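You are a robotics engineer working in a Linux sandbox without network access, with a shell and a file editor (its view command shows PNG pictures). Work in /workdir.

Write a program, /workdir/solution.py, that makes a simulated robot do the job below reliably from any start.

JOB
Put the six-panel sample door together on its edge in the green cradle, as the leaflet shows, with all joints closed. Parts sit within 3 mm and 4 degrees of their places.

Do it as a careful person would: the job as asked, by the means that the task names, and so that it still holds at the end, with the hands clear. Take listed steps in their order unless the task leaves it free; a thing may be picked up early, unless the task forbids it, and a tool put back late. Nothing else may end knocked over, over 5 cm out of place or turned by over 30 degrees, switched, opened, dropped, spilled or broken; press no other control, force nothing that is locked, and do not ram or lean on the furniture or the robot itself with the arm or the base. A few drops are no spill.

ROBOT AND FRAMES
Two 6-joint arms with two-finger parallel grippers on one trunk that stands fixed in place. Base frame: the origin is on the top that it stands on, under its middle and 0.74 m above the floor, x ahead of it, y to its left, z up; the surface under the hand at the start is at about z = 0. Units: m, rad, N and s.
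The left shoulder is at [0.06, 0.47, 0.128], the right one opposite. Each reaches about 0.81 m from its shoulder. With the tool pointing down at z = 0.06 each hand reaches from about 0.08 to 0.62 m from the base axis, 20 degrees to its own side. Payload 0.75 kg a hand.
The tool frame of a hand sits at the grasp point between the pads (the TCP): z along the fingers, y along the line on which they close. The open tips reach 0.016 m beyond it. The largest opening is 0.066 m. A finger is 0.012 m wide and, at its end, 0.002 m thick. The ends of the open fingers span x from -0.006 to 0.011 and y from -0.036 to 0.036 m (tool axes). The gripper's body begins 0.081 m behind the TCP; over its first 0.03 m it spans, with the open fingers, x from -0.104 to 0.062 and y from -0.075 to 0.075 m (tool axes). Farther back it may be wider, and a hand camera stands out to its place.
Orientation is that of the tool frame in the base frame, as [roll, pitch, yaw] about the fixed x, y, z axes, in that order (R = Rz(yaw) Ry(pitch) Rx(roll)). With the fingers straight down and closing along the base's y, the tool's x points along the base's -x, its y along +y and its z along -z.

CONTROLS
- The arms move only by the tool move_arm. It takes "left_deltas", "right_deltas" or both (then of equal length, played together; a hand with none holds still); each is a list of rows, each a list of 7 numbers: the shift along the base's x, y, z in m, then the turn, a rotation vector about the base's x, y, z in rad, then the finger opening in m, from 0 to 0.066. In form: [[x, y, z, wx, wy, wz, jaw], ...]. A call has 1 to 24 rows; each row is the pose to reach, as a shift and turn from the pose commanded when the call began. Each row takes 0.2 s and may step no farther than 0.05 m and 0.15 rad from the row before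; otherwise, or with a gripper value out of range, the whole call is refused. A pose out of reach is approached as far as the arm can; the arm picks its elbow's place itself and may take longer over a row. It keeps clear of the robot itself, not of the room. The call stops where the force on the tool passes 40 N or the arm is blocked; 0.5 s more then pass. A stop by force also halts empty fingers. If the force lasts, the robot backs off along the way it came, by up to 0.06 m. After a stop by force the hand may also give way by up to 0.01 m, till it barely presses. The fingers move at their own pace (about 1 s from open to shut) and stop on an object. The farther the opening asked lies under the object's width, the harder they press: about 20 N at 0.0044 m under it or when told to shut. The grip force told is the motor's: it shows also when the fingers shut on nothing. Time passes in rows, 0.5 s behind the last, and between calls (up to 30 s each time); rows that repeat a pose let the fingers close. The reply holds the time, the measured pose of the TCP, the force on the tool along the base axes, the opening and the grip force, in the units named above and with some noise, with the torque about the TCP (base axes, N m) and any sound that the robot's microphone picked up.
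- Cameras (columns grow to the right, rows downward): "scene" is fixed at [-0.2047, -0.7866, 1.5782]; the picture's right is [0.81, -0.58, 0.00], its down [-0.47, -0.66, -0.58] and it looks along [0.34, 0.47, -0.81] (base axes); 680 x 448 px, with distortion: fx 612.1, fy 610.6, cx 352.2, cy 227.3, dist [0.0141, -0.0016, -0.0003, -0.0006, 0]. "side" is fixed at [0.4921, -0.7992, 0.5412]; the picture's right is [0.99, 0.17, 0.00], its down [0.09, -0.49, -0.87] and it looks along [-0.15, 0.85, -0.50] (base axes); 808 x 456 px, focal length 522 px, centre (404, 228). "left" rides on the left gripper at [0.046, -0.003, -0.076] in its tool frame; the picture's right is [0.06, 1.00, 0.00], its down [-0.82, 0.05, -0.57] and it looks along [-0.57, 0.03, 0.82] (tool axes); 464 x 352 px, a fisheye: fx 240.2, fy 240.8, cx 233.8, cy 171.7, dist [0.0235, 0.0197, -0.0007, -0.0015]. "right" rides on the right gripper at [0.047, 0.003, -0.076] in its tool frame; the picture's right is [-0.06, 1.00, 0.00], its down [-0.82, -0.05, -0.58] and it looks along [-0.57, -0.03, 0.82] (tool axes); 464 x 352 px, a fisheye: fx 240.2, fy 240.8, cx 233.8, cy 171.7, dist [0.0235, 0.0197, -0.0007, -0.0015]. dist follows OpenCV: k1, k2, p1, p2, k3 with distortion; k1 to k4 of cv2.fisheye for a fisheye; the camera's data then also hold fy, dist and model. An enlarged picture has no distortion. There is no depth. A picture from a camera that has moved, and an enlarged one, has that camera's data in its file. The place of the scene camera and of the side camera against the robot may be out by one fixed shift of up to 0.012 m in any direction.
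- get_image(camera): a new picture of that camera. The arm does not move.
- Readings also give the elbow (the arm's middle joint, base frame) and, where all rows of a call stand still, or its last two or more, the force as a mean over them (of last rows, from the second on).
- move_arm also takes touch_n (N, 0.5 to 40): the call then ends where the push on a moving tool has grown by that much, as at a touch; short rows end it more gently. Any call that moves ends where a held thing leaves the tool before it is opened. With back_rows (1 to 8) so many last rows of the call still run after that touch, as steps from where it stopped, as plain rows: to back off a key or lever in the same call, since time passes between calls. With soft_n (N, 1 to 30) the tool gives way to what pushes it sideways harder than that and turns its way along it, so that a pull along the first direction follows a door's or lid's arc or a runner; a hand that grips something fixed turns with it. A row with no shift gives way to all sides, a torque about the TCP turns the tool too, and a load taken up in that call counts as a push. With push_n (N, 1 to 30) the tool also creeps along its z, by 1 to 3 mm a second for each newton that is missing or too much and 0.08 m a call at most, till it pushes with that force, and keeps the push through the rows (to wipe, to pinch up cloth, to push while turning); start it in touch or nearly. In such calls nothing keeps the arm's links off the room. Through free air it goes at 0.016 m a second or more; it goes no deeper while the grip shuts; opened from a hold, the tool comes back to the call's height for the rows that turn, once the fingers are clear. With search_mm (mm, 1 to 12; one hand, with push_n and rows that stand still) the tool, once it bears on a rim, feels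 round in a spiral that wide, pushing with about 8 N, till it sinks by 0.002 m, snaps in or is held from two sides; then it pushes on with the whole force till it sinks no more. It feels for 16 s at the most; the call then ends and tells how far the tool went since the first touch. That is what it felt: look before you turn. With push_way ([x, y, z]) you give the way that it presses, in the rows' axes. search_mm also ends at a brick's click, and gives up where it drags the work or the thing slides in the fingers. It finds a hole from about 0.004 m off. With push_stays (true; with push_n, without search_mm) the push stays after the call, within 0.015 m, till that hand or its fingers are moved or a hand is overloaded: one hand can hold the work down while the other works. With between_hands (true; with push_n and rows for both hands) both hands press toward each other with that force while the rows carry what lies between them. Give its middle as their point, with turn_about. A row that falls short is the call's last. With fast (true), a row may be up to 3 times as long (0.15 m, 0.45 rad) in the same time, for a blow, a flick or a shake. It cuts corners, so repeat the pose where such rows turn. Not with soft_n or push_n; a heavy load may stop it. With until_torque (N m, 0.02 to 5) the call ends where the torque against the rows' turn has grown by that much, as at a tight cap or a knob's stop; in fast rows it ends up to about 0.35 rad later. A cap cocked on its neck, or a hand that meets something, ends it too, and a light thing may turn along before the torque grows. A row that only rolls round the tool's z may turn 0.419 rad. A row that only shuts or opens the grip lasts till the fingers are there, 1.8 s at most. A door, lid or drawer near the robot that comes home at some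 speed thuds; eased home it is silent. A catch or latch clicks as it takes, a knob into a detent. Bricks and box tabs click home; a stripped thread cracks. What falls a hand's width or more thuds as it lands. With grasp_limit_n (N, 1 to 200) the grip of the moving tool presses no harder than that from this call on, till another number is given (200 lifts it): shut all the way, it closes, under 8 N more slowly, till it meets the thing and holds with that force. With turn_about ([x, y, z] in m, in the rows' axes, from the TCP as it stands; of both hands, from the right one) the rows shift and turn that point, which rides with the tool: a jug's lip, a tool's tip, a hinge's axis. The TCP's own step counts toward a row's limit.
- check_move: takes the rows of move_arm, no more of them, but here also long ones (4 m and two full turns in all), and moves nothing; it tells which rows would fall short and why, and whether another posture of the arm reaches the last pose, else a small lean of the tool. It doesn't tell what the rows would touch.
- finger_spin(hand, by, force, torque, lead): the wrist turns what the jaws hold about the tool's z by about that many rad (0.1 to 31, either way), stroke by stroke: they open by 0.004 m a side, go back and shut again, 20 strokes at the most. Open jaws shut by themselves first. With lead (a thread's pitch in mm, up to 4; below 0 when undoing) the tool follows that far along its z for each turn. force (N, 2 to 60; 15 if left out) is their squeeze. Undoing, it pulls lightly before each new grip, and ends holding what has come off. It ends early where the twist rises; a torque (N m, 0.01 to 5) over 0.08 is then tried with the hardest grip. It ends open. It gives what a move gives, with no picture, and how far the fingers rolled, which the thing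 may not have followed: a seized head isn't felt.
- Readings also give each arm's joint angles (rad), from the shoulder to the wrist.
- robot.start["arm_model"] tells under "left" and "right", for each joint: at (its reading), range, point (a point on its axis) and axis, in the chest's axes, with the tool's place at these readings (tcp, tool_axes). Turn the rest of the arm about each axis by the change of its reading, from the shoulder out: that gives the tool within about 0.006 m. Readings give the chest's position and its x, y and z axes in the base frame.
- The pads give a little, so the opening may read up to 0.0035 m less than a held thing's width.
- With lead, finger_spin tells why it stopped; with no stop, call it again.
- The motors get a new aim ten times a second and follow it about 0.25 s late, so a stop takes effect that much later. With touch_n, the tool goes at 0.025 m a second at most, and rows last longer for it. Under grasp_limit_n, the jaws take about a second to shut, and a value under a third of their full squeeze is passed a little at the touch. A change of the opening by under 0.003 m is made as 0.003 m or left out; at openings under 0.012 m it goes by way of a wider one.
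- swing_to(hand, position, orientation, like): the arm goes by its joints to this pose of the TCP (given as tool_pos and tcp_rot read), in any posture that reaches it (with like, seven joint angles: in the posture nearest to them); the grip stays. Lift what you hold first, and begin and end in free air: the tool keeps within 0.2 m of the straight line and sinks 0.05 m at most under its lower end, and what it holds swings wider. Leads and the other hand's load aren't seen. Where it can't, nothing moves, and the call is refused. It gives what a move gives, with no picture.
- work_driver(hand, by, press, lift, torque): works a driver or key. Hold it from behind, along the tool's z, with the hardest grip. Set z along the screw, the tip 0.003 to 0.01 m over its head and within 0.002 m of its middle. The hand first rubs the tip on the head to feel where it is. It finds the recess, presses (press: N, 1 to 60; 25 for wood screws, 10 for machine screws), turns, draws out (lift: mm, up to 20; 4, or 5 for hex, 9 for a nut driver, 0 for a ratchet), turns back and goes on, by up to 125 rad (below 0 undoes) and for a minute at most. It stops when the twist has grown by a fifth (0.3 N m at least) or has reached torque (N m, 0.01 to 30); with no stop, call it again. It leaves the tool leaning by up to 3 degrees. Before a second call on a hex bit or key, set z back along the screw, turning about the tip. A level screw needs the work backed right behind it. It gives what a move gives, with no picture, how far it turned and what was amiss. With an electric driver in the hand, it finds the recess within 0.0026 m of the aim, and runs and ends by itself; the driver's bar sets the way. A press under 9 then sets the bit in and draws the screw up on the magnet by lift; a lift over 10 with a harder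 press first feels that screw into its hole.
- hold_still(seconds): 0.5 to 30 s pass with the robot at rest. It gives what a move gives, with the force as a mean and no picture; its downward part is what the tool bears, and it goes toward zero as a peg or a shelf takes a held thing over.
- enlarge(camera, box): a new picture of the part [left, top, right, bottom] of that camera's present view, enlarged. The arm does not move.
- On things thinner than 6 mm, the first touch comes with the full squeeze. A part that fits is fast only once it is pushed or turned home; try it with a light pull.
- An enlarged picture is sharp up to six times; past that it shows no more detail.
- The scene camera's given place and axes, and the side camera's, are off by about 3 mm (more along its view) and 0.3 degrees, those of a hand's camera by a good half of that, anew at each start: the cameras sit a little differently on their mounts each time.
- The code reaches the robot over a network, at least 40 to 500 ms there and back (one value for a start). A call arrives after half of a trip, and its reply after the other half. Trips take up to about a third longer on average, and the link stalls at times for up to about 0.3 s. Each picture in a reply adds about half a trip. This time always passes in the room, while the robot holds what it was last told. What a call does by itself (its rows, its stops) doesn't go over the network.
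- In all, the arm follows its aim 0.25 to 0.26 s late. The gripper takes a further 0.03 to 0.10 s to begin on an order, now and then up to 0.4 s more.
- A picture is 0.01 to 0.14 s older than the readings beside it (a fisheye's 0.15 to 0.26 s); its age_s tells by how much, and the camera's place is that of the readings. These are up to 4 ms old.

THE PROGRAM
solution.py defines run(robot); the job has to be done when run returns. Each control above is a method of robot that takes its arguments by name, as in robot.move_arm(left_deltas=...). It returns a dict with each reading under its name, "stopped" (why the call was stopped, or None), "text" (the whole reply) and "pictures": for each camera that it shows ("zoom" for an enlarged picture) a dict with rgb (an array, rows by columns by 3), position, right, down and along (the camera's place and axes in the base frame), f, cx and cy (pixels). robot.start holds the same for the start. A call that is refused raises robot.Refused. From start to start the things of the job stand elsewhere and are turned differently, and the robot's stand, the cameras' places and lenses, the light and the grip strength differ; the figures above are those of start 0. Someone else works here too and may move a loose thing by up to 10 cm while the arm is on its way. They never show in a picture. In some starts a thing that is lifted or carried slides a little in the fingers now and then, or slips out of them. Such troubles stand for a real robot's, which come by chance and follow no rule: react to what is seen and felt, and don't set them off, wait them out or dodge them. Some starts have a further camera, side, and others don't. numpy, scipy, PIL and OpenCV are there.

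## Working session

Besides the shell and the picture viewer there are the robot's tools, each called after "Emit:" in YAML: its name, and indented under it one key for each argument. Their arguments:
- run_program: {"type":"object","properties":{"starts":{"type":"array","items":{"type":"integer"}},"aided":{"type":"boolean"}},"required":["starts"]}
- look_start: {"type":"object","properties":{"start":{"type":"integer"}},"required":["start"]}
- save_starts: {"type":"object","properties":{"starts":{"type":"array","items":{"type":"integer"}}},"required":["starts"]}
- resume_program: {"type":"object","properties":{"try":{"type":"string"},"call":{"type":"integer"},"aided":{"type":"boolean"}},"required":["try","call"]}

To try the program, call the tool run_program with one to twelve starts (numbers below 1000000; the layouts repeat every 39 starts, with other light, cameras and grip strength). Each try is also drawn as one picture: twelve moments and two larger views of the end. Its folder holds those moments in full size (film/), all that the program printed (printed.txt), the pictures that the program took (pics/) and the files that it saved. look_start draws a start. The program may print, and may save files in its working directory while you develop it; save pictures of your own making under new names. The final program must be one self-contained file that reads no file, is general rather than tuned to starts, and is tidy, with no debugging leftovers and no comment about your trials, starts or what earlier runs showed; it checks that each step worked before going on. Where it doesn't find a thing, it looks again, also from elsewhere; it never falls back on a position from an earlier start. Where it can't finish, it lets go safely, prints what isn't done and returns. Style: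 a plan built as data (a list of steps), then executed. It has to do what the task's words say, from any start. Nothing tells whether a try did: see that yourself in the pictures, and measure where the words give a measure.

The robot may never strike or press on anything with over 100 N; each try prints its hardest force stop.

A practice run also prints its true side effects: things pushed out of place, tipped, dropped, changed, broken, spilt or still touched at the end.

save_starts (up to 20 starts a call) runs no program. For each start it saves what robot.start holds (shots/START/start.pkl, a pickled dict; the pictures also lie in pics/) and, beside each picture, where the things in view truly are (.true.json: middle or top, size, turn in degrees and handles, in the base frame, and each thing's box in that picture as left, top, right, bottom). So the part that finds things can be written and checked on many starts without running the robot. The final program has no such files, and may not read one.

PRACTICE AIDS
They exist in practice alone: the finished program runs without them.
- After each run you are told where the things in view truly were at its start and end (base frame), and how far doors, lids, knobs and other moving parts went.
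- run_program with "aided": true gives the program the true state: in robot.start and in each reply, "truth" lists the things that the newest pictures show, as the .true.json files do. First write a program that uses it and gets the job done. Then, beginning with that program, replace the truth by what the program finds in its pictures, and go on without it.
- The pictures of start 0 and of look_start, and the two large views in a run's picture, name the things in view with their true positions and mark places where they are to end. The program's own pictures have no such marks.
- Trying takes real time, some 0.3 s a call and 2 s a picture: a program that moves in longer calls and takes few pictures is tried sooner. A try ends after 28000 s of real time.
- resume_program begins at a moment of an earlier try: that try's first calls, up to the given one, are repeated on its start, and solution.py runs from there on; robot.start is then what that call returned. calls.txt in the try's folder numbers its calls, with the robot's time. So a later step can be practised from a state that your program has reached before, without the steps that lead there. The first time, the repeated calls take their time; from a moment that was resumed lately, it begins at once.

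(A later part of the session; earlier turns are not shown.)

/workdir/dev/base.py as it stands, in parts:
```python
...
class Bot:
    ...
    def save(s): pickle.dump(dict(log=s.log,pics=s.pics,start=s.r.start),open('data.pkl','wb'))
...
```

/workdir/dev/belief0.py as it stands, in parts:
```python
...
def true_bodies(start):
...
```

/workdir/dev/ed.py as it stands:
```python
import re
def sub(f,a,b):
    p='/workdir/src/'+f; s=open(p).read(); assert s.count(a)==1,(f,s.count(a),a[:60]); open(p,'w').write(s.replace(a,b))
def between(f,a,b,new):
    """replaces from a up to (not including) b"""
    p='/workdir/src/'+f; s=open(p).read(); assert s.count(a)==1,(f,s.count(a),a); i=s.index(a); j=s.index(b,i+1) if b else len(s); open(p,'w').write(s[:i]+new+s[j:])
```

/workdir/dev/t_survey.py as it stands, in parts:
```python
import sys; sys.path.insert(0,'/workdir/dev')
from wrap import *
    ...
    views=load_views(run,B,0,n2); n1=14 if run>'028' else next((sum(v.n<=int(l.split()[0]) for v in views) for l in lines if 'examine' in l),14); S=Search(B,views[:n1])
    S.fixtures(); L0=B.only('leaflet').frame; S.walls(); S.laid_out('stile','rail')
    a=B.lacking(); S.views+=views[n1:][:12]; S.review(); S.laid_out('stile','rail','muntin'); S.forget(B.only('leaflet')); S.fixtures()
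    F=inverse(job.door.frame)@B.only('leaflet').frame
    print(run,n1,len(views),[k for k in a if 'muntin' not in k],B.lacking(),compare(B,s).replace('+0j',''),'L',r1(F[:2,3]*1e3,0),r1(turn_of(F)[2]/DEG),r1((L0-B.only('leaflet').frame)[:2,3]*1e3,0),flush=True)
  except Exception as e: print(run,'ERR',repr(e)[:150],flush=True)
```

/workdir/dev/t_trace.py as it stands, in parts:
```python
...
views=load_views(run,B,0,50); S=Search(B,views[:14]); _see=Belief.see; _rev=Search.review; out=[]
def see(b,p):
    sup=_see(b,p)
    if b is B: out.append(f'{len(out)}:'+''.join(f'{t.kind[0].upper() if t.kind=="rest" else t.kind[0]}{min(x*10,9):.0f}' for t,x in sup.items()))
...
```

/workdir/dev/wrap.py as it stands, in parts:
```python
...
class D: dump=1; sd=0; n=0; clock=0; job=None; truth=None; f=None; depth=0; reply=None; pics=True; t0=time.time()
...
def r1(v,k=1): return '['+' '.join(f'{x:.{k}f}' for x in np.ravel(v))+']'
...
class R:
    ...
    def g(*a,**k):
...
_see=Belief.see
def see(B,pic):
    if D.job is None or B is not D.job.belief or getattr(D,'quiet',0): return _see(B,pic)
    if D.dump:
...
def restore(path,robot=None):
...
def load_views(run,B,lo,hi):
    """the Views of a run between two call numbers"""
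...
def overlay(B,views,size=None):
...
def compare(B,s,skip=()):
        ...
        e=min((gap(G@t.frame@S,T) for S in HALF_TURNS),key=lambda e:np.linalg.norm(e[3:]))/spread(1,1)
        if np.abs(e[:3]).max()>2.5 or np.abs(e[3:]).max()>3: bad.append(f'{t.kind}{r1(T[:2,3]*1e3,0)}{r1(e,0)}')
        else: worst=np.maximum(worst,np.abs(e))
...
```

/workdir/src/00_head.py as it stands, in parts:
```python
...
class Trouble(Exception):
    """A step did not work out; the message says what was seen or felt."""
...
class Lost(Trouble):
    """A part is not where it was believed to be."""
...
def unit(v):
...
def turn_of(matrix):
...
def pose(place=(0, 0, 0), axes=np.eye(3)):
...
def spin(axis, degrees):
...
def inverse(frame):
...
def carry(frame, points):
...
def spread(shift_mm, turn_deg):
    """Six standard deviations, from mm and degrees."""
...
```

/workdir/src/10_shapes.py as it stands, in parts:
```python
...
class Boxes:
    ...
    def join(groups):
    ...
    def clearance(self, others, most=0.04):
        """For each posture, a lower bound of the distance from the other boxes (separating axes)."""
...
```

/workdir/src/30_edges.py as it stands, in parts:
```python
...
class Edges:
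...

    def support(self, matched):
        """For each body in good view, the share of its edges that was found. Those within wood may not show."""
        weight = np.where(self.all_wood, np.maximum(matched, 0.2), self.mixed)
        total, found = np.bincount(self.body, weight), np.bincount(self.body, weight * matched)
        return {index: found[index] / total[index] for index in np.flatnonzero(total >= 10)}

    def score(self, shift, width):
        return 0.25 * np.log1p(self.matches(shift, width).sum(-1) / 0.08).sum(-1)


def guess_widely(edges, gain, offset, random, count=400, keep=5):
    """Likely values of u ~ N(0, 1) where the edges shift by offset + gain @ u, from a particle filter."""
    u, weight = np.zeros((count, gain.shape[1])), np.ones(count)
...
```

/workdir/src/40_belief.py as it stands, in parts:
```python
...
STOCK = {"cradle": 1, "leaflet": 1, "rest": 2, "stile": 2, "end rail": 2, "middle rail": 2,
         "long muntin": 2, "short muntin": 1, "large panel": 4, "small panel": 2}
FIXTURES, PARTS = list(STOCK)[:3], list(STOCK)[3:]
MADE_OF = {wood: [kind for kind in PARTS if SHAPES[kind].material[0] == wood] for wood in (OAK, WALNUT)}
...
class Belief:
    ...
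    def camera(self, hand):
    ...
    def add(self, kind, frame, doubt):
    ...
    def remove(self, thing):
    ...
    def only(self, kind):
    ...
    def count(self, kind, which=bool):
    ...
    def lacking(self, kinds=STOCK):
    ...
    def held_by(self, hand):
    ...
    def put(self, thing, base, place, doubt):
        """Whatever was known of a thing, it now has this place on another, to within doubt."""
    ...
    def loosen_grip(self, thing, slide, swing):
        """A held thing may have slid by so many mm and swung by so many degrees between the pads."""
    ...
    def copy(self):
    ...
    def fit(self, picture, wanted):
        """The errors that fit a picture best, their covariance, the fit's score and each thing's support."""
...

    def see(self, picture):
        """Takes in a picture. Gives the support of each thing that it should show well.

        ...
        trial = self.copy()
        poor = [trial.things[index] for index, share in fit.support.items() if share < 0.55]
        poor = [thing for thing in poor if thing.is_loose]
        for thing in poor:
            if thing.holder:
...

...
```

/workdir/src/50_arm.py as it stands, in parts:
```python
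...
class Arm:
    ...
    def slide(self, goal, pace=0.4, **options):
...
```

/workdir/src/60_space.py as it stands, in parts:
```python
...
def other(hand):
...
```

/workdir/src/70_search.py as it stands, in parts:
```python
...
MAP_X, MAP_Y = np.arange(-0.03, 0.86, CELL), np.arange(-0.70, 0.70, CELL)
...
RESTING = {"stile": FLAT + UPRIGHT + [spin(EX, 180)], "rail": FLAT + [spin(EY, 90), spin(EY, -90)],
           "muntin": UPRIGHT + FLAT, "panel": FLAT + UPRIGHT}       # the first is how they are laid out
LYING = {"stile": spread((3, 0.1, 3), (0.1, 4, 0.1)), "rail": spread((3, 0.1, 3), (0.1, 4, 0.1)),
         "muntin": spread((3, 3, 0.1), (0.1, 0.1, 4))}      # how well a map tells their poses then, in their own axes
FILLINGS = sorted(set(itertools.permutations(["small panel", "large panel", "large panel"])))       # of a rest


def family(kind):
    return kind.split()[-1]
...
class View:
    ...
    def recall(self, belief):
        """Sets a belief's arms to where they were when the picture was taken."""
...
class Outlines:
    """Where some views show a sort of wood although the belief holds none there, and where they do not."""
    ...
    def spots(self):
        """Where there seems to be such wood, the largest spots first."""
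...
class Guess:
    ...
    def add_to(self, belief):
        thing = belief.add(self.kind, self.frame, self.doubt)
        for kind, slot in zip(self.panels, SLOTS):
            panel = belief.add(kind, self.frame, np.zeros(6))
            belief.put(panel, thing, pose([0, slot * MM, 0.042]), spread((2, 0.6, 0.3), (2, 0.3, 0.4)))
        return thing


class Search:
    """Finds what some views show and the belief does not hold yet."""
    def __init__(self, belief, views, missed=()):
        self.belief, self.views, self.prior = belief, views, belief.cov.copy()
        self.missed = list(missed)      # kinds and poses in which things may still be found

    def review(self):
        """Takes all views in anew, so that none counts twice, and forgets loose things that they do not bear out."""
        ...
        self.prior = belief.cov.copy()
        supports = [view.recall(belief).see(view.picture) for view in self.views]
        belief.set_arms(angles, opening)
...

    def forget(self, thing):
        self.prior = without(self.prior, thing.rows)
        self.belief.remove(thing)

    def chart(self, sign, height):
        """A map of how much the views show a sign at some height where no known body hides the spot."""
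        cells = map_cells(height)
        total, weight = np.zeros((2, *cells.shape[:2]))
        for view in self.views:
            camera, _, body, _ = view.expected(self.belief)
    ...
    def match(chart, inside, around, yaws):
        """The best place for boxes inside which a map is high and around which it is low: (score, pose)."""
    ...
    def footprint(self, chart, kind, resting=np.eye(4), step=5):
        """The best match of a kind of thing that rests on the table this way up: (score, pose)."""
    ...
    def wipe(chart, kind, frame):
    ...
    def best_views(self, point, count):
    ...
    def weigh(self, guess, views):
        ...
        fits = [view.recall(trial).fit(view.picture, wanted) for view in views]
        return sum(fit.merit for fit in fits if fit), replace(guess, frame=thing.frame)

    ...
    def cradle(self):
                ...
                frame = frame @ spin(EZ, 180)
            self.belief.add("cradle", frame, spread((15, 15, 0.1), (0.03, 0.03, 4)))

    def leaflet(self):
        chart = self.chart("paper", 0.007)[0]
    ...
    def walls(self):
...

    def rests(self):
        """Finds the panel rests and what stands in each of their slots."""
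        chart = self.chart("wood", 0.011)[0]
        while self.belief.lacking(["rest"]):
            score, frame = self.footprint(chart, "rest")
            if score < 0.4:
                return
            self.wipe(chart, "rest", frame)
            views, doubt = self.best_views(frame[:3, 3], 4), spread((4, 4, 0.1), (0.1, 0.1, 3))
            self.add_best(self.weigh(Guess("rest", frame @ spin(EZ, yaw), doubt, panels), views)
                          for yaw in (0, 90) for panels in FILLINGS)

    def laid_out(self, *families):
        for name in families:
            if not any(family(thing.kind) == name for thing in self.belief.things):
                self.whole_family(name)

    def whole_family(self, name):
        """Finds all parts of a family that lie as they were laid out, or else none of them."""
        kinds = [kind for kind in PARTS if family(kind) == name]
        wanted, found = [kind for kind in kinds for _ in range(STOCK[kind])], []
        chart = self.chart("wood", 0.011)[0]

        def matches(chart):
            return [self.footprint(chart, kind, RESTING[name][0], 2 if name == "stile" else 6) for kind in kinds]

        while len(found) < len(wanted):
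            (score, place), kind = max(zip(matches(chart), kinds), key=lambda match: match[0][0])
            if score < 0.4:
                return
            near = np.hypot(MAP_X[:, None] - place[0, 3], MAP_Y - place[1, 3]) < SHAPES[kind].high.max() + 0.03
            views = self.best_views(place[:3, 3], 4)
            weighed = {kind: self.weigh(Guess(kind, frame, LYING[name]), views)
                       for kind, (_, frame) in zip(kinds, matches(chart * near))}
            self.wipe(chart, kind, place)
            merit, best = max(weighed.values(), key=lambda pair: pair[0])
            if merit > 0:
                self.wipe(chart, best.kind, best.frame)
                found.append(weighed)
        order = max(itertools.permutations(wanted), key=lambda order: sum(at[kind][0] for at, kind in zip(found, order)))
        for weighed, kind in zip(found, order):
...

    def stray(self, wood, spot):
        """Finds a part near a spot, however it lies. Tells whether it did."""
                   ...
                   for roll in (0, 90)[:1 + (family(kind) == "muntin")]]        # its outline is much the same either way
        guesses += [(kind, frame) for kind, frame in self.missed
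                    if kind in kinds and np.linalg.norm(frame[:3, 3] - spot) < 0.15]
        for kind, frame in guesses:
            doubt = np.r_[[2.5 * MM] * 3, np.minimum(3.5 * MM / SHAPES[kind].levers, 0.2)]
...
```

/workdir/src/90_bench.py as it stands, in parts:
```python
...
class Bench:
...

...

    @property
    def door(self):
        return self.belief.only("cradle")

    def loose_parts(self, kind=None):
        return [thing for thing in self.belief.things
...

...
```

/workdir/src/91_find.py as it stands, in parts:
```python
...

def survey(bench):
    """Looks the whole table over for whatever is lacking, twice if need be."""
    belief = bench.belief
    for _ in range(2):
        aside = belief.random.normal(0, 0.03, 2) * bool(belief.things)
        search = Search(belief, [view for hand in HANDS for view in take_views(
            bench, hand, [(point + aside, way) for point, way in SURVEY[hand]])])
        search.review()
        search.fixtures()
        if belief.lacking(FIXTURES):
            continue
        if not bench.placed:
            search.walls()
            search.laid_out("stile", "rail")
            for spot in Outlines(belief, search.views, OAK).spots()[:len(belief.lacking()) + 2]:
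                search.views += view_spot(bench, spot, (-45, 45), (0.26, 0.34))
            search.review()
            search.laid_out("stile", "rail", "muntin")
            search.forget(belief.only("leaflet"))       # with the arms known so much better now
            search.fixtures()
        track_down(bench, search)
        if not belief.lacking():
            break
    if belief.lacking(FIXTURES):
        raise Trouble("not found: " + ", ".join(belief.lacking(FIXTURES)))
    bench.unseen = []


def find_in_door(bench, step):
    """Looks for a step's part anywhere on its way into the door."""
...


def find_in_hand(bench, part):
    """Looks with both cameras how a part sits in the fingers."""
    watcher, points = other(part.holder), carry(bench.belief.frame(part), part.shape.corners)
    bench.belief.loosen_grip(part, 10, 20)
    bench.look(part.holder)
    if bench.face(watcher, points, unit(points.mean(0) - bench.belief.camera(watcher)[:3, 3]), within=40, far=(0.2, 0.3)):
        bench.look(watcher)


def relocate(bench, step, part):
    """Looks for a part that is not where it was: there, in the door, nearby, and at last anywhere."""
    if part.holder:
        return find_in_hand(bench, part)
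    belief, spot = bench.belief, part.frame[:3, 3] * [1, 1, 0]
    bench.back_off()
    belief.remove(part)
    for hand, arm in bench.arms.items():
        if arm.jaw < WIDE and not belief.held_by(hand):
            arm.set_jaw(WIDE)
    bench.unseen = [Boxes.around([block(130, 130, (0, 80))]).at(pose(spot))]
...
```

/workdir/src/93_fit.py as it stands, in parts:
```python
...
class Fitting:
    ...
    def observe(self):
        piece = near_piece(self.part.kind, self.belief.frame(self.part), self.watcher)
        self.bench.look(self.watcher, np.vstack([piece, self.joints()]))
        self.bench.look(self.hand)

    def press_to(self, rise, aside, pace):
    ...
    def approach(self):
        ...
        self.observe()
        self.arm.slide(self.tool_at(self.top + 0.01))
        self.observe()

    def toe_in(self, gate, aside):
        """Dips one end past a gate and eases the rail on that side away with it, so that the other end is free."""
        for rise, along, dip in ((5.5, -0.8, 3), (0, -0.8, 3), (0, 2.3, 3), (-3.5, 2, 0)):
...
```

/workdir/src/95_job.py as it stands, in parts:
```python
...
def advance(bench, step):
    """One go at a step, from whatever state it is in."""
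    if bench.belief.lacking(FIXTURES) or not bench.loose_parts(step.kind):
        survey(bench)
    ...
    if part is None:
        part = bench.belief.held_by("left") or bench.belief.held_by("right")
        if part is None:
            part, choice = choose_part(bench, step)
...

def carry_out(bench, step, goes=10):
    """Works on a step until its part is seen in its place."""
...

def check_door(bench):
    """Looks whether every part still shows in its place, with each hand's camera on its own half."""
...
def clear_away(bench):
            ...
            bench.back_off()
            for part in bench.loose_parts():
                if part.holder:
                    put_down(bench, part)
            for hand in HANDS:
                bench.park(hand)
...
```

```bash
cd /workdir; python - <<'E'
import sys; sys.path.insert(0,'/workdir/dev')
from ed import *
between('30_edges.py','    def support(self, matched):','    def score(','''    def support(self, matched):
        """For each body in good view, the share of its edges that was found; less, if its ends were not.

        Edges within wood may not show.
        """
        weight = np.where(self.all_wood, np.maximum(matched, 0.2), self.mixed)
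        total, found, ends, ends_found = (np.bincount(self.body, count) for count in (
            weight, weight * matched, self.at_end, self.at_end * matched))
        return {index: min(found[index] / total[index], 0.35 + 0.65 * (ends_found[index] + 1) / (ends[index] + 1))
                for index in np.flatnonzero(total >= 10)}

''')
sub('40_belief.py','''    def see(self, picture):''','''    def see(self, picture, unmoved=()):''')
sub('40_belief.py','''        poor = [trial.things[index] for index, share in fit.support.items() if share < 0.55]
        poor = [thing for thing in poor if thing.is_loose]
''','''        poor = [trial.things[index] for index, share in fit.support.items()
                if share < 0.55 and self.things[index].is_loose and self.things[index] not in unmoved]
''')
sub('70_search.py','''        self.missed = list(missed)      # kinds''','''        self.earlier = set(belief.things)
        self.missed = list(missed)      # kinds''')
sub('70_search.py','''view.recall(belief).see(view.picture) for view in self.views]''','''view.recall(belief).see(view.picture, set(belief.things) - self.earlier) for view in self.views]''')
sub('70_search.py','''        for kind, slot in zip(self.panels, SLOTS):
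            panel = belief.add(kind, self.frame, np.zeros(6))
            belief.put(panel, thing, pose([0, slot * MM, 0.042]), spread((2, 0.6, 0.3), (2, 0.3, 0.4)))
''','''        for kind, slot in zip(self.panels, IN_SLOTS):
            belief.put(belief.add(kind, self.frame, np.zeros(6)), thing, slot, spread((1, 0.4, 0.3), (1.5, 0.3, 0.4)))
''')
sub('70_search.py','''# of a rest

''','''# of a rest
IN_SLOTS = [pose([0, slot * MM, 0.042]) for slot in SLOTS]

''')
between('70_search.py','    def rests(self):','    def stray(self','''    def rests(self):
        """Finds the panel rests and what stands in each of their slots."""
        chart = self.chart("wood", 0.011)[0]
        while self.belief.lacking(["rest"]):
            score, frame = self.footprint(chart, "rest")
            if score < 0.4:
                return
            self.wipe(chart, "rest", frame)
            views, doubt = self.best_views(frame[:3, 3], 4), spread((4, 4, 0.1), (0.1, 0.1, 3))
            fillings = [panels for panels in FILLINGS + [()]
                        if all(self.belief.count(kind) + panels.count(kind) <= STOCK[kind] for kind in panels)]
            self.add_best(self.weigh(Guess("rest", frame @ spin(EZ, yaw), doubt, panels), views)
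                          for yaw in (0, 90) for panels in fillings)

    def laid_out(self, name):
        """Finds the parts of a family that lie as they were laid out."""
        kinds = [kind for kind in PARTS if family(kind) == name]
        wanted, found = [kind for kind in kinds for _ in range(STOCK[kind] - self.belief.count(kind))], []
        chart = self.chart("wood", 0.011)[0]

        def matches(chart):
            return [self.footprint(chart, kind, RESTING[name][0], 2 if name == "stile" else 6) for kind in kinds]

        while len(found) < len(wanted):
            (score, place), kind = max(zip(matches(chart), kinds), key=lambda match: match[0][0])
            if score < 0.4:
                break
            near = np.hypot(MAP_X[:, None] - place[0, 3], MAP_Y - place[1, 3]) < SHAPES[kind].high.max() + 0.03
            views = self.best_views(place[:3, 3], 4)
            weighed = {kind: self.weigh(Guess(kind, frame, LYING[name]), views)
                       for kind, (_, frame) in zip(kinds, matches(chart * near))}
            self.wipe(chart, kind, place)
            merit, best = max(weighed.values(), key=lambda pair: pair[0])
            if merit > 0:
                self.wipe(chart, best.kind, best.frame)
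                found.append(weighed)
        order = max(itertools.permutations(wanted, len(found)),
                    key=lambda order: sum(weighed[kind][0] for weighed, kind in zip(found, order)))
        for weighed, kind in zip(found, order):
            weighed[kind][1].add_to(self.belief)

    def first_pass(self):
        """Finds the larger things one sort after another. Each makes the arms better known for the next."""
        self.forget_all()
        for find, *arguments in ([self.leaflet], [self.laid_out, "stile"], [self.laid_out, "rail"], [self.rests]):
            self.review()
            find(*arguments)
        self.review()
        self.walls()

    def second_pass(self):
        """Finds everything anew, on maps that are sharp now that the arms are known."""
        self.review()
        self.forget_all()
        self.leaflet()
        self.rests()
        for name in LYING:
            self.laid_out(name)
        self.review()

''')
sub('70_search.py','''        self.belief.remove(thing)

''','''        self.belief.remove(thing)

    def forget_all(self):
        for thing in [thing for thing in self.belief.things if thing.kind != "cradle" and not thing.holder]:
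            self.forget(thing)

''')
sub('70_search.py','''        guesses += [(kind, frame) for kind, frame in self.missed
                    if kind in kinds and np.linalg.norm(frame[:3, 3] - spot) < 0.15]
''','''        standing = [(kind, rest.frame @ slot) for rest in self.belief.things if rest.kind == "rest"
                    for slot in IN_SLOTS for kind in MADE_OF[WALNUT]]
        guesses += [(kind, frame) for known, within in ((self.missed, 0.15), (standing, 0.05)) for kind, frame in known
                    if kind in kinds and np.linalg.norm(frame[:3, 3] - spot) < within]
''')
between('91_find.py','def survey(bench):','def find_in_door','''def survey(bench):
    """Looks the whole table over for whatever is lacking, twice if need be."""
    belief = bench.belief
    for _ in range(2):
        aside = belief.random.normal(0, 0.03, 2) * bool(belief.things)
        search = Search(belief, [view for hand in HANDS for view in take_views(
            bench, hand, [(point + aside, way) for point, way in SURVEY[hand]])])
        if not (belief.count("cradle") or search.cradle()):
            continue
        if bench.placed:
            search.review()
            search.rests()
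        else:
            search.first_pass()
            for spot in Outlines(belief, search.views, OAK).spots()[:len(belief.lacking()) + 2]:
                search.views += view_spot(bench, spot, (-45, 45), (0.26, 0.34))
            search.second_pass()
        track_down(bench, search)
        if not belief.lacking():
            break
    if belief.lacking(["cradle", "leaflet"]):
        raise Trouble("not found: " + ", ".join(belief.lacking()))
    bench.unseen = []


''')
sub('70_search.py','''            self.belief.add("cradle", frame, spread((15, 15, 0.1), (0.03, 0.03, 4)))
''','''            self.belief.add("cradle", frame, spread((15, 15, 0.1), (0.03, 0.03, 4)))
        return score > 0.2
''')
sub('95_job.py','''    if bench.belief.lacking(FIXTURES) or not bench.loose_parts(step.kind):''','''    if bench.belief.lacking(["leaflet"]) or not bench.loose_parts(step.kind):''')
sub('40_belief.py','FIXTURES, PARTS = list(STOCK)[:3], list(STOCK)[3:]','PARTS = list(STOCK)[3:]')
s=open('/workdir/dev/wrap.py').read()
s=s.replace('''def see(B,pic):
    if D.job is None or B is not D.job.belief or getattr(D,'quiet',0): return _see(B,pic)''','''def see(B,pic,*a):
    if D.job is None or B is not D.job.belief or getattr(D,'quiet',0): return _see(B,pic,*a)''')
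open('/workdir/dev/wrap.py','w').write(s)
s=open('/workdir/dev/t_survey.py').read()
i=s.index('    S.fixtures(); L0'); j=s.index('    F=inverse')
s=s[:i]+'''    S.cradle(); S.first_pass(); L0=B.only('leaflet').frame
    a=B.lacking(); S.views+=views[n1:][:12]; S.second_pass()
'''+s[j:]
s=s.replace(''','L',r1(F[:2,3]*1e3,0),r1(turn_of(F)[2]/DEG),r1((L0-B.only('leaflet').frame)[:2,3]*1e3,0)''',",f'{time.time()-t0:.0f}s'")
open('/workdir/dev/t_survey.py','w').write(s)
s=open('/workdir/dev/wrap.py').read().replace('np.abs(e[:3]).max()>2.5 or np.abs(e[3:]).max()>3','np.abs(e[:3]).max()>3.7 or np.abs(e[3:]).max()>3'); open('/workdir/dev/wrap.py','w').write(s)
E
grep -n "FIXTURES" src/*; R=$(ls runs | grep -E '^(025|031)'); (python dev/t_survey.py $(echo "$R" | awk 'NR%2') > /tmp/o1 &  python dev/t_survey.py $(echo "$R" | awk 'NR%2==0') > /tmp/o2; wait); cat /tmp/o1 /tmp/o2 | sort | cut -c1-200
```

```text
025_start17 14 18 [] [] n17 gauge 9-3j 0.4 worst [1.2 1.2 1.2 0.6 1.6 0.8] BAD large panel[278 -327][0 0 -0 -1 -3 0] 36s
025_start19 14 20 [] [] n17 gauge 1+2j 0.3 worst [1.4 2.9 1.0 0.5 1.0 0.6] BAD  36s
025_start20 14 19 [] [] n17 gauge 3-2j -0.2 worst [1.5 2.4 0.9 0.3 2.5 0.4] BAD large panel[261 -394][1 1 -0 -1 -3 -0] 34s
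025_start23 14 53 [] [] n17 gauge 5-1j -0.4 worst [2.2 3.3 1.1 0.2 1.1 1.2] BAD  38s
025_start24 14 18 [] [] n17 gauge 1 -0.4 worst [2.3 3.0 0.8 0.8 1.4 0.7] BAD  35s
025_start25 14 20 [] [] n17 gauge -2 0.2 worst [1.7 2.2 0.7 0.8 2.2 1.7] BAD  34s
025_start26 14 19 [] [] n17 gauge 4-4j -1.1 worst [2.0 2.6 1.3 0.3 1.5 0.8] BAD  34s
025_start28 14 20 [] [] n17 gauge -6 0.1 worst [1.2 2.3 0.6 0.7 1.4 0.6] BAD  34s
025_start29 14 18 [] [] n17 gauge 2+1j 0.1 worst [1.9 3.7 0.9 0.3 1.4 0.5] BAD  34s
025_start30 14 20 [] [] n17 gauge -1 -0.2 worst [1.5 3.3 1.2 0.4 0.9 0.7] BAD large panel[294 -337][2 5 -1 0 2 -0] 34s
025_start4 14 21 [] [] n17 gauge 2-0j -0.3 worst [1.8 2.1 0.9 1.0 2.0 0.5] BAD large panel[347 -338][0 4 -1 -0 2 -0] 37s
025_start9 14 23 [] [] n17 gauge -7-0j -0.1 worst [2.1 3.2 1.4 0.7 2.3 0.6] BAD  39s
031_start31 14 22 [] [] n17 gauge 5+4j 0.1 worst [1.8 2.7 1.0 0.4 1.3 1.7] BAD  37s
031_start32 14 21 [] [] n17 gauge -4+4j 0.3 worst [1.9 2.5 1.3 0.3 1.9 0.5] BAD  37s
031_start34 14 21 [] [] n17 gauge 4+1j 0.4 worst [1.6 2.3 1.2 0.7 2.7 0.6] BAD  36s
031_start35 14 22 [] [] n17 gauge 5+3j 0.2 worst [2.5 2.8 1.2 0.2 1.4 2.0] BAD rest[505 -320][2 2 0 0 0 -3] large panel[505 -320][3 1 0 1 -3 -4] large panel[460 -337][2 7 0 1 -3 -4] 38s
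031_start36 14 22 [] [] n17 gauge 2+1j -0.2 worst [1.4 2.8 1.3 0.4 0.9 0.9] BAD large panel[291 -328][2 4 -1 -0 0 -0] 38s
031_start37 14 25 [] [] n17 gauge -1+1j -0.4 worst [1.3 2.0 1.1 1.0 2.5 0.7] BAD  38s
031_start38 14 24 [] ['rest', 'large panel', 'small panel'] n14 gauge 7-4j -0.6 worst [2.1 2.8 1.0 0.3 1.2 0.6] BAD large panel[466 -320][8 -1 -1 -0 -1 11] 39s
031_start39 14 21 [] [] n17 gauge 4-2j -0.9 worst [1.7 2.4 1.2 0.3 1.1 1.1] BAD  39s
```

```bash
cd /workdir; cat > /tmp/a.py <<'E'
import sys; sys.path.insert(0,'/workdir/dev')
from wrap import *
ims=[]
for run in ('031_start38','031_start35'):
    s=int(run.split('start')[1]); job=restore(f'/workdir/runs/{run}/ck/0.pkl'); B=job.belief
    views=load_views(run,B,0,50); S=Search(B,views[:14]); S.cradle(); S.first_pass(); S.review(); S.forget_all(); S.leaflet()
    _w=Search.weigh
    def weigh(self,g,v):
        m,r=_w(self,g,v)
        if m>40: print(r1(g.frame[:2,3]*1e3,0),r1(turn_of(g.frame)[2]/DEG),[p[0] for p in g.panels],f'{m:.0f}',r1(r.frame[:2,3]*1e3,0),r1(turn_of(r.frame)[2]/DEG),[x.n for x in v])
        return m,r
    Search.weigh=weigh; S.rests(); Search.weigh=_w
    print([(r1(T[:2,3]*1e3,0),r1(turn_of(T)[2]/DEG)) for k,T in true_bodies(s) if k=='rest'])
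    ims+=overlay(B,[views[i] for i in (9,11,13)])
Image.fromarray(np.vstack([np.hstack([cv2.resize(i,(450,450)) for i in ims[k:k+3]]) for k in (0,3)])).save('/tmp/m.png')
E
python /tmp/a.py
```

```text
[510 -328] [70.0] ['l', 'l', 's'] 76 [509 -327] [72.4] [30, 26, 28, 3]
[510 -328] [70.0] ['l', 's', 'l'] 56 [509 -327] [72.5] [30, 26, 28, 3]
[510 -328] [70.0] ['s', 'l', 'l'] 113 [509 -327] [72.3] [30, 26, 28, 3]
[510 -328] [70.0] [] 54 [509 -327] [72.5] [30, 26, 28, 3]
[279 -301] [105.0] ['l', 'l', 's'] 91 [280 -301] [105.9] [24, 30, 22, 5]
[279 -301] [105.0] ['l', 's', 'l'] 58 [281 -301] [106.0] [24, 30, 22, 5]
[279 -301] [105.0] ['s', 'l', 'l'] 62 [281 -301] [106.1] [24, 30, 22, 5]
[('[282 -306]', '[-75.0]'), ('[512 -335]', '[-108.0]')]
[264 -331] [75.0] ['l', 'l', 's'] 86 [264 -330] [76.1] [24, 30, 22, 5]
[264 -331] [75.0] ['l', 's', 'l'] 48 [265 -330] [76.3] [24, 30, 22, 5]
[264 -331] [75.0] ['s', 'l', 'l'] 57 [266 -330] [76.2] [24, 30, 22, 5]
[498 -325] [110.0] ['l', 'l', 's'] 69 [496 -322] [110.6] [26, 30, 28, 5]
[498 -325] [110.0] ['l', 's', 'l'] 59 [496 -323] [110.5] [26, 30, 28, 5]
[498 -325] [110.0] ['s', 'l', 'l'] 110 [497 -322] [110.6] [26, 30, 28, 5]
[498 -325] [110.0] [] 45 [497 -323] [110.5] [26, 30, 28, 5]
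[('[273 -329]', '[-104.0]'), ('[505 -320]', '[-69.0]')]
```

View /tmp/m.png

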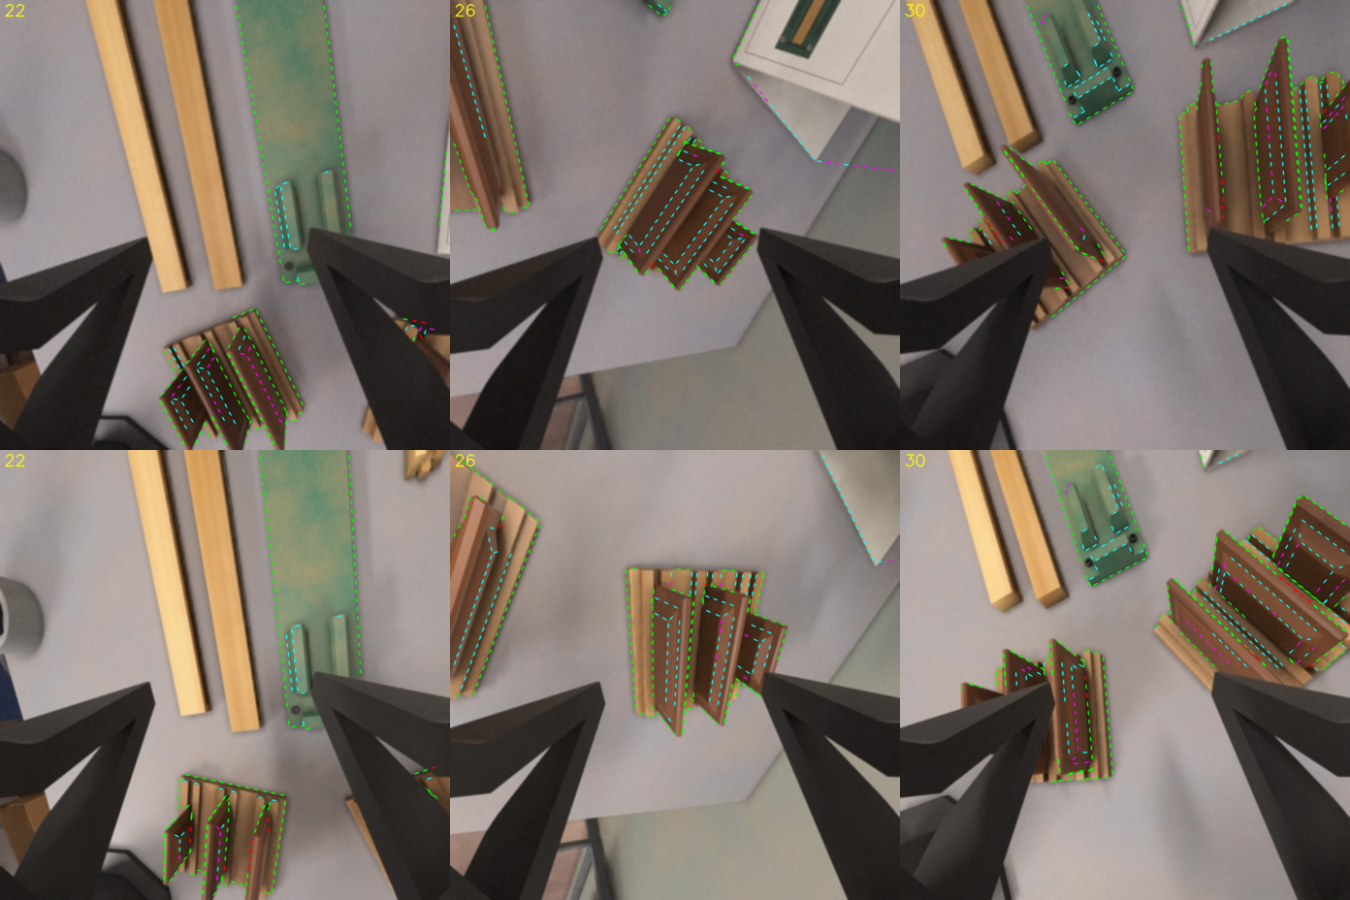

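```bash
cd /workdir; python - <<'E'
import sys; sys.path.insert(0,'/workdir/dev')
from ed import *
sub('70_search.py','''        return sum(fit.merit for fit in fits if fit), replace(guess, frame=thing.frame)''','''        doubt = np.minimum(guess.doubt, 2 * np.sqrt(np.diag(trial.cov)[thing.rows]))
        return sum(fit.merit for fit in fits if fit), replace(guess, frame=thing.frame, doubt=doubt)''')
E
R=$(ls runs | grep -E '^(025|031)'); (python dev/t_survey.py $(echo "$R" | awk 'NR%2') > /tmp/o1 &  python dev/t_survey.py $(echo "$R" | awk 'NR%2==0') > /tmp/o2; wait); cat /tmp/o1 /tmp/o2 | sort | cut -c1-200 | sed 's/gauge.*worst//'
```

```text
025_start17 14 18 [] [] n17  [1.1 1.3 1.2 1.0 2.7 0.7] BAD  32s
025_start19 14 20 [] [] n17  [1.5 2.9 1.0 0.5 1.0 0.6] BAD  31s
025_start20 14 19 [] [] n17  [1.4 2.4 0.9 0.3 2.0 0.4] BAD large panel[261 -394][1 1 -0 -1 -3 -0] 30s
025_start23 14 53 [] [] n17  [2.3 3.2 1.0 0.2 0.9 1.2] BAD  34s
025_start24 14 18 [] [] n17  [2.4 2.9 0.7 0.8 1.2 0.7] BAD  37s
025_start25 14 20 [] [] n17  [1.7 2.2 0.7 0.8 2.2 1.5] BAD  38s
025_start26 14 19 [] [] n17  [2.0 2.7 1.2 0.3 1.6 0.8] BAD  37s
025_start28 14 20 [] [] n17  [1.2 2.3 0.6 1.1 1.4 0.6] BAD  37s
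025_start29 14 18 [] [] n17  [1.9 3.6 0.9 0.4 1.3 0.5] BAD  33s
025_start30 14 20 [] [] n17  [1.4 3.0 1.2 0.5 2.0 0.7] BAD  35s
025_start4 14 21 [] [] n17  [1.8 2.1 0.9 1.1 1.9 0.5] BAD large panel[347 -338][0 4 -1 -0 2 -0] 38s
025_start9 14 23 [] [] n17  [2.1 3.2 1.3 0.7 2.6 0.6] BAD  40s
031_start31 14 22 [] [] n17  [1.7 2.7 0.9 0.4 1.0 1.7] BAD  41s
031_start32 14 21 [] [] n17  [1.5 2.4 1.4 0.3 2.9 0.5] BAD  40s
031_start34 14 21 [] [] n17  [1.5 2.3 1.2 0.7 2.7 0.6] BAD  39s
031_start35 14 22 [] ['small panel'] n16  [3.4 2.8 1.4 0.1 1.4 1.6] BAD large panel[505 -320][4 1 -0 2 -5 -3] large panel[460 -337][2 6 1 0 0 -2] 40s
031_start36 14 22 [] [] n17  [1.6 2.8 1.4 0.2 0.8 0.7] BAD  38s
031_start37 14 25 [] [] n17  [1.3 2.1 1.0 1.1 2.6 0.7] BAD  39s
031_start38 14 24 [] [] n17  [1.4 2.5 0.8 0.4 2.2 0.8] BAD  40s
031_start39 14 21 [] [] n17  [1.7 2.5 1.1 0.4 1.1 1.2] BAD  40s
```

```bash
cd /workdir; sed -i 's/def see(b,p):/def see(b,p,*a):/; s/sup=_see(b,p)$/sup=_see(b,p,*a)/' dev/t_trace.py; cat > /tmp/x.txt <<'E'
Search.review=_rev; S.cradle(); S.first_pass(); print(compare(B,s)); S.views+=views[14:22]; S.review(); print(compare(B,s)); S.forget_all(); S.leaflet(); S.rests()
for n in LYING: S.laid_out(n)
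print(compare(B,s)); B.cov[:len(S.prior),:len(S.prior)]=S.prior; ims=[]
for i,v in enumerate(S.views[:14]):
    sup=_see(v.recall(B),v.picture,set(B.things)); far=[t for t in B.things if t.frame[0,3]>.4 and t.frame[1,3]<-.2]
    if any(t in sup for t in far): print(i,[f'{t.kind[0]}{sup[t]*10:.0f}' for t in far if t in sup],compare(B,s)[20:]); ims+=overlay(B,[v])
Image.fromarray(np.hstack([cv2.resize(i,(450,450)) for i in ims[:4]])).save('/tmp/m.png')
E
python dev/t_trace.py 031_start35 "$(cat /tmp/x.txt)"
```

```text
n14 gauge 6+2j 0.2 worst [3.2 2.4 1.2 0.8 1.6 1.4] BAD large panel[505 -320][1 1 -0 -2 5 -1]
n14 gauge 9+3j 0.5 worst [2.4 2.6 2.3 0.6 2.6 1.3] BAD large panel[505 -320][1 1 1 -3 11 -2]
n17 gauge 10+4j 0.7 worst [1.4 1.9 0.4 0.1 0.1 0.8] BAD 
6 ['r6'] orst [3.7 3.3 0.4 0.2 0.9 0.9] BAD rest[505 -320][4 2 -0 -0 0 -0] small panel[550 -303][4 2 -0 -0 1 -0] large panel[505 -320][4 2 -0 -0 0 -1] large panel[460 -337][4 2 -0 -0 0 -1]
11 ['r3', 's6', 'l8', 'l6'] orst [3.6 3.3 1.2 0.1 0.8 2.2] BAD large panel[320 -340][-4 0 -0 -0 -1 -0] small panel[550 -303][4 1 -0 -1 3 -3] large panel[505 -320][3 1 -1 2 -5 -3] large panel[460 -337][3 6 -0 -1 2 -2]
12 ['r5'] orst [3.2 3.2 1.2 0.0 0.8 0.9] BAD large panel[320 -340][-4 -0 -0 -0 -1 -0] rest[505 -320][4 2 -0 0 0 -2] small panel[550 -303][4 1 -0 -1 3 -2] large panel[505 -320][3 1 -1 2 -5 -3] large panel[460 -337][3 6 -0 -1 2 -2]
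13 ['r6', 's6', 'l5', 'l5'] orst [3.5 3.5 1.4 0.1 1.0 1.5] BAD small panel[550 -303][2 3 0 -1 4 -1] large panel[505 -320][3 2 -1 2 -5 -3] large panel[460 -337][3 7 -0 -0 0 -2]
```

View /tmp/m.png

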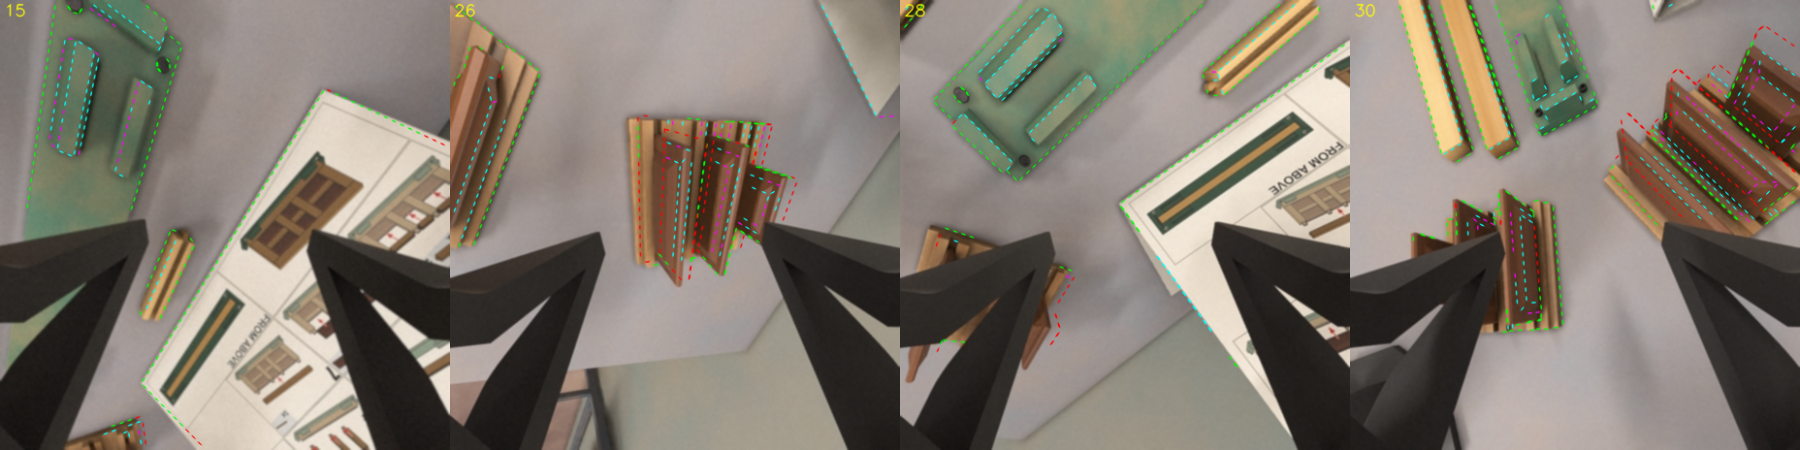

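```bash
cd /workdir; python - <<'E'
import sys; sys.path.insert(0,'/workdir/dev')
from ed import *
sub('70_search.py','''np.minimum(guess.doubt, 2 * np.sqrt(np.diag(trial.cov)[thing.rows]))''','''np.sqrt(np.diag(trial.cov)[thing.rows])''')
sub('70_search.py','''        self.review()
        self.forget_all()
        self.leaflet()
''','''        self.review()
        self.prior = self.belief.cov.copy()
        self.forget_all()
        self.leaflet()
''')
E
R=$(ls runs | grep -E '^(025|031)'); (python dev/t_survey.py $(echo "$R" | awk 'NR%2') > /tmp/o1 &  python dev/t_survey.py $(echo "$R" | awk 'NR%2==0') > /tmp/o2; wait); cat /tmp/o1 /tmp/o2 | sort | cut -c1-200 | sed 's/gauge.*worst//'
```

```text
025_start17 14 18 [] [] n17  [1.1 1.3 1.2 1.0 2.6 0.7] BAD  35s
025_start19 14 20 [] [] n17  [1.4 3.0 0.9 0.6 1.1 0.6] BAD  36s
025_start20 14 19 [] [] n17  [1.4 2.4 1.1 0.5 2.9 0.4] BAD  32s
025_start23 14 53 [] [] n17  [2.1 3.1 1.1 0.1 1.0 1.2] BAD  36s
025_start24 14 18 [] [] n17  [2.3 2.9 0.8 0.8 0.9 0.7] BAD  34s
025_start25 14 20 [] [] n17  [1.7 2.2 0.8 0.8 2.2 1.6] BAD  34s
025_start26 14 19 [] [] n17  [2.0 2.6 1.3 0.3 1.6 0.9] BAD  35s
025_start28 14 20 [] [] n17  [1.3 2.2 0.8 1.0 1.4 0.5] BAD  35s
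025_start29 14 18 [] [] n17  [1.9 3.3 0.9 0.5 1.2 0.5] BAD large panel[322 -361][2 4 -1 -0 1 -0] 35s
025_start30 14 20 [] [] n17  [1.3 2.9 1.2 0.5 2.1 0.7] BAD  37s
025_start4 14 21 [] [] n17  [1.8 2.1 0.9 1.1 2.0 0.5] BAD large panel[347 -338][0 4 -1 -0 2 -0] 36s
025_start9 14 23 [] [] n17  [2.1 3.3 1.2 0.7 2.6 0.6] BAD  37s
031_start31 14 22 [] [] n17  [1.7 2.7 0.8 0.2 1.1 1.6] BAD  38s
031_start32 14 21 [] [] n17  [1.9 2.3 1.2 0.4 2.5 0.5] BAD  36s
031_start34 14 21 [] [] n17  [1.6 2.3 1.2 0.7 2.7 0.6] BAD  34s
031_start35 14 22 [] [] n17  [1.9 2.7 1.1 1.1 2.5 0.7] BAD  35s
031_start36 14 22 [] [] n17  [1.5 2.7 1.5 0.2 0.9 0.6] BAD  36s
031_start37 14 25 [] [] n17  [1.4 2.1 1.4 0.5 2.4 0.8] BAD  36s
031_start38 14 24 [] [] n17  [1.4 2.4 0.9 0.5 2.1 0.9] BAD  36s
031_start39 14 21 [] [] n17  [1.7 2.5 1.2 0.3 1.2 1.2] BAD  35s
```

```bash
cd /workdir; python - <<'E'
import sys; sys.path.insert(0,'/workdir/dev')
from ed import *
between('91_find.py','def find_in_hand(bench, part):','    belief, spot = bench.belief, part.frame','''def find_in_hand(bench, part):
    """Looks with both cameras how a part sits in the fingers. Tells whether that is clear."""
    watcher = other(part.holder)
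    bench.belief.loosen_grip(part, 10, 20)
    support = bench.look(part.holder).get(part, 0)
    points = carry(bench.belief.frame(part), part.shape.corners)
    if bench.face(watcher, points, unit(points.mean(0) - bench.belief.camera(watcher)[:3, 3]), within=40, far=(0.2, 0.3)):
        bench.belief.loosen_grip(part, 10, 5)
        support = bench.look(watcher).get(part, support)
    return support > 0.55


def relocate(bench, step, part):
    """Looks for a part that is not where it was: there, in the door, nearby, and at last anywhere."""
    if part.holder:
        if find_in_hand(bench, part):
            return
        put_down(bench, part)
''')
between('95_job.py','def carry_out(','def check_door','''def start_afresh(bench, step):
    """Lays down what is held and looks anew for the parts that a step can use."""
    if bench.held:
        put_down(bench, bench.held)
    for part in bench.loose_parts(step.kind):
        if part in bench.belief.things:
            relocate(bench, step, part)


def carry_out(bench, step, goes=12):
    """Works on a step until its part is seen in its place."""
    trouble, setbacks = None, 0
    for _ in range(goes):
        try:
            if isinstance(trouble, Lost):
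                relocate(bench, step, trouble.part)
            elif trouble:
                bench.back_off()
                setbacks += 1
                if setbacks % 2 == 0 or bench.held and not find_in_hand(bench, bench.held):
                    start_afresh(bench, step)
            return advance(bench, step)
        except Trouble as caught:
            trouble = caught
            print(f"{step.name}: {trouble}")
    raise trouble


''')
sub('95_job.py','''        part = bench.belief.held_by("left") or bench.belief.held_by("right")
''','''        part = bench.held
''')
sub('95_job.py','''            for part in bench.loose_parts():
                if part.holder:
                    put_down(bench, part)
''','''            if bench.held:
                put_down(bench, bench.held)
''')
sub('90_bench.py','''    def loose_parts(self''','''    @property
    def held(self):
        return self.belief.held_by("left") or self.belief.held_by("right")

    def loose_parts(self''')
sub('93_fit.py','''        self.bench.look(self.watcher, np.vstack([piece, self.joints()]))
        self.bench.look(self.hand)
''','''        support = self.bench.look(self.watcher, np.vstack([piece, self.joints()])).get(self.part, 1)
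        self.bench.look(self.hand)
        return support
''')
sub('93_fit.py','''        self.arm.slide(self.tool_at(self.top + 0.01))
        self.observe()
''','''        self.arm.slide(self.tool_at(self.top + 0.01))
        if self.observe() < 0.45:
            self.lift_clear(self.headroom())
            raise Lost(self.part)
''')
E
grep -h -A0 "see . .*\*[a-z]*:[0-4] " runs/031*/log.txt runs/025*/log.txt | grep ' off ' | cut -c1-120 | head -20; W=130 bash dev/lv.sh 031_start34 0 9999 'FOUND|LOST|CAUGHT' | tail -14 | uniq -f1; ls runs/031_start34/pics | tail -5
```

```text
 278  475.1  see l leafle:5 *endrai:2 dT [2.5 0.6] slip [-0.0 -0.0 -0.1 -0.0 -0.0 0.0] off [-1.3 4.6 50.5 0.0 0.8 -0.8]
 278  475.1  see l leafle:5 *endrai:4 dT [0.8 0.0] slip [4.5 0.0 6.2 -0.0 -3.6 0.2] off [-7.5 4.7 50.2 -0.2 -2.9 -1.0]
519CAUGHT left muntin: the long muntin is not where it was
519LOST long muntin [494 279 247]
539FOUND long muntin [514 271 12] up [01 1.00 02]
539FOUND long muntin [538 195 13] up [01 .98 .18]
623CAUGHT right muntin: no long muntin lies so that it can be taken and fitted
672_zoom.png
673_zoom.json
673_zoom.png
677_zoom.json
677_zoom.png
```

```bash
cd /workdir; cat > /tmp/a.py <<'E'
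import sys; sys.path.insert(0,'/workdir/dev')
from wrap import *
job=restore('/workdir/runs/031_start34/ck/10x.pkl'); B=job.belief
L=B.only('leaflet'); yaw=np.degrees(np.arctan2(L.frame[1,0],L.frame[0,0])); L.frame=pose([*carry(L.frame,[0,-.097,0])[:2],0])@spin(EZ,yaw)
views=load_views('031_start34',B,519,539); ims=overlay(B,views)
Image.fromarray(np.hstack([cv2.resize(i,(400,400)) for i in ims[-4:]])).save('/tmp/m.png')
p=job.loose_parts('long muntin')[0]; print(r1((inverse(L.frame)@p.frame)[:3]*[1,1,1,1e3],2),p.shape.boxes.at(p.frame).clearance(L.shape.boxes.at(L.frame)))
pl=job.planner(PLAN[10],p); print([len(pl.picks(h,p.frame)) for h in HANDS]); t=time.time(); s=pl.shove(); print(s.cost,s.hand,s.way,s.far,time.time()-t)
pickle.dump(L.frame,open('/tmp/L34.pkl','wb'))
E
python /tmp/a.py
```

```text
[-0.34 -0.15 0.93 -213.89 0.94 -0.05 0.34 76.56 -0.01 0.99 0.16 12.51] [-0.02]
[0, 0]
inf None None 0 1.3855106830596924
```

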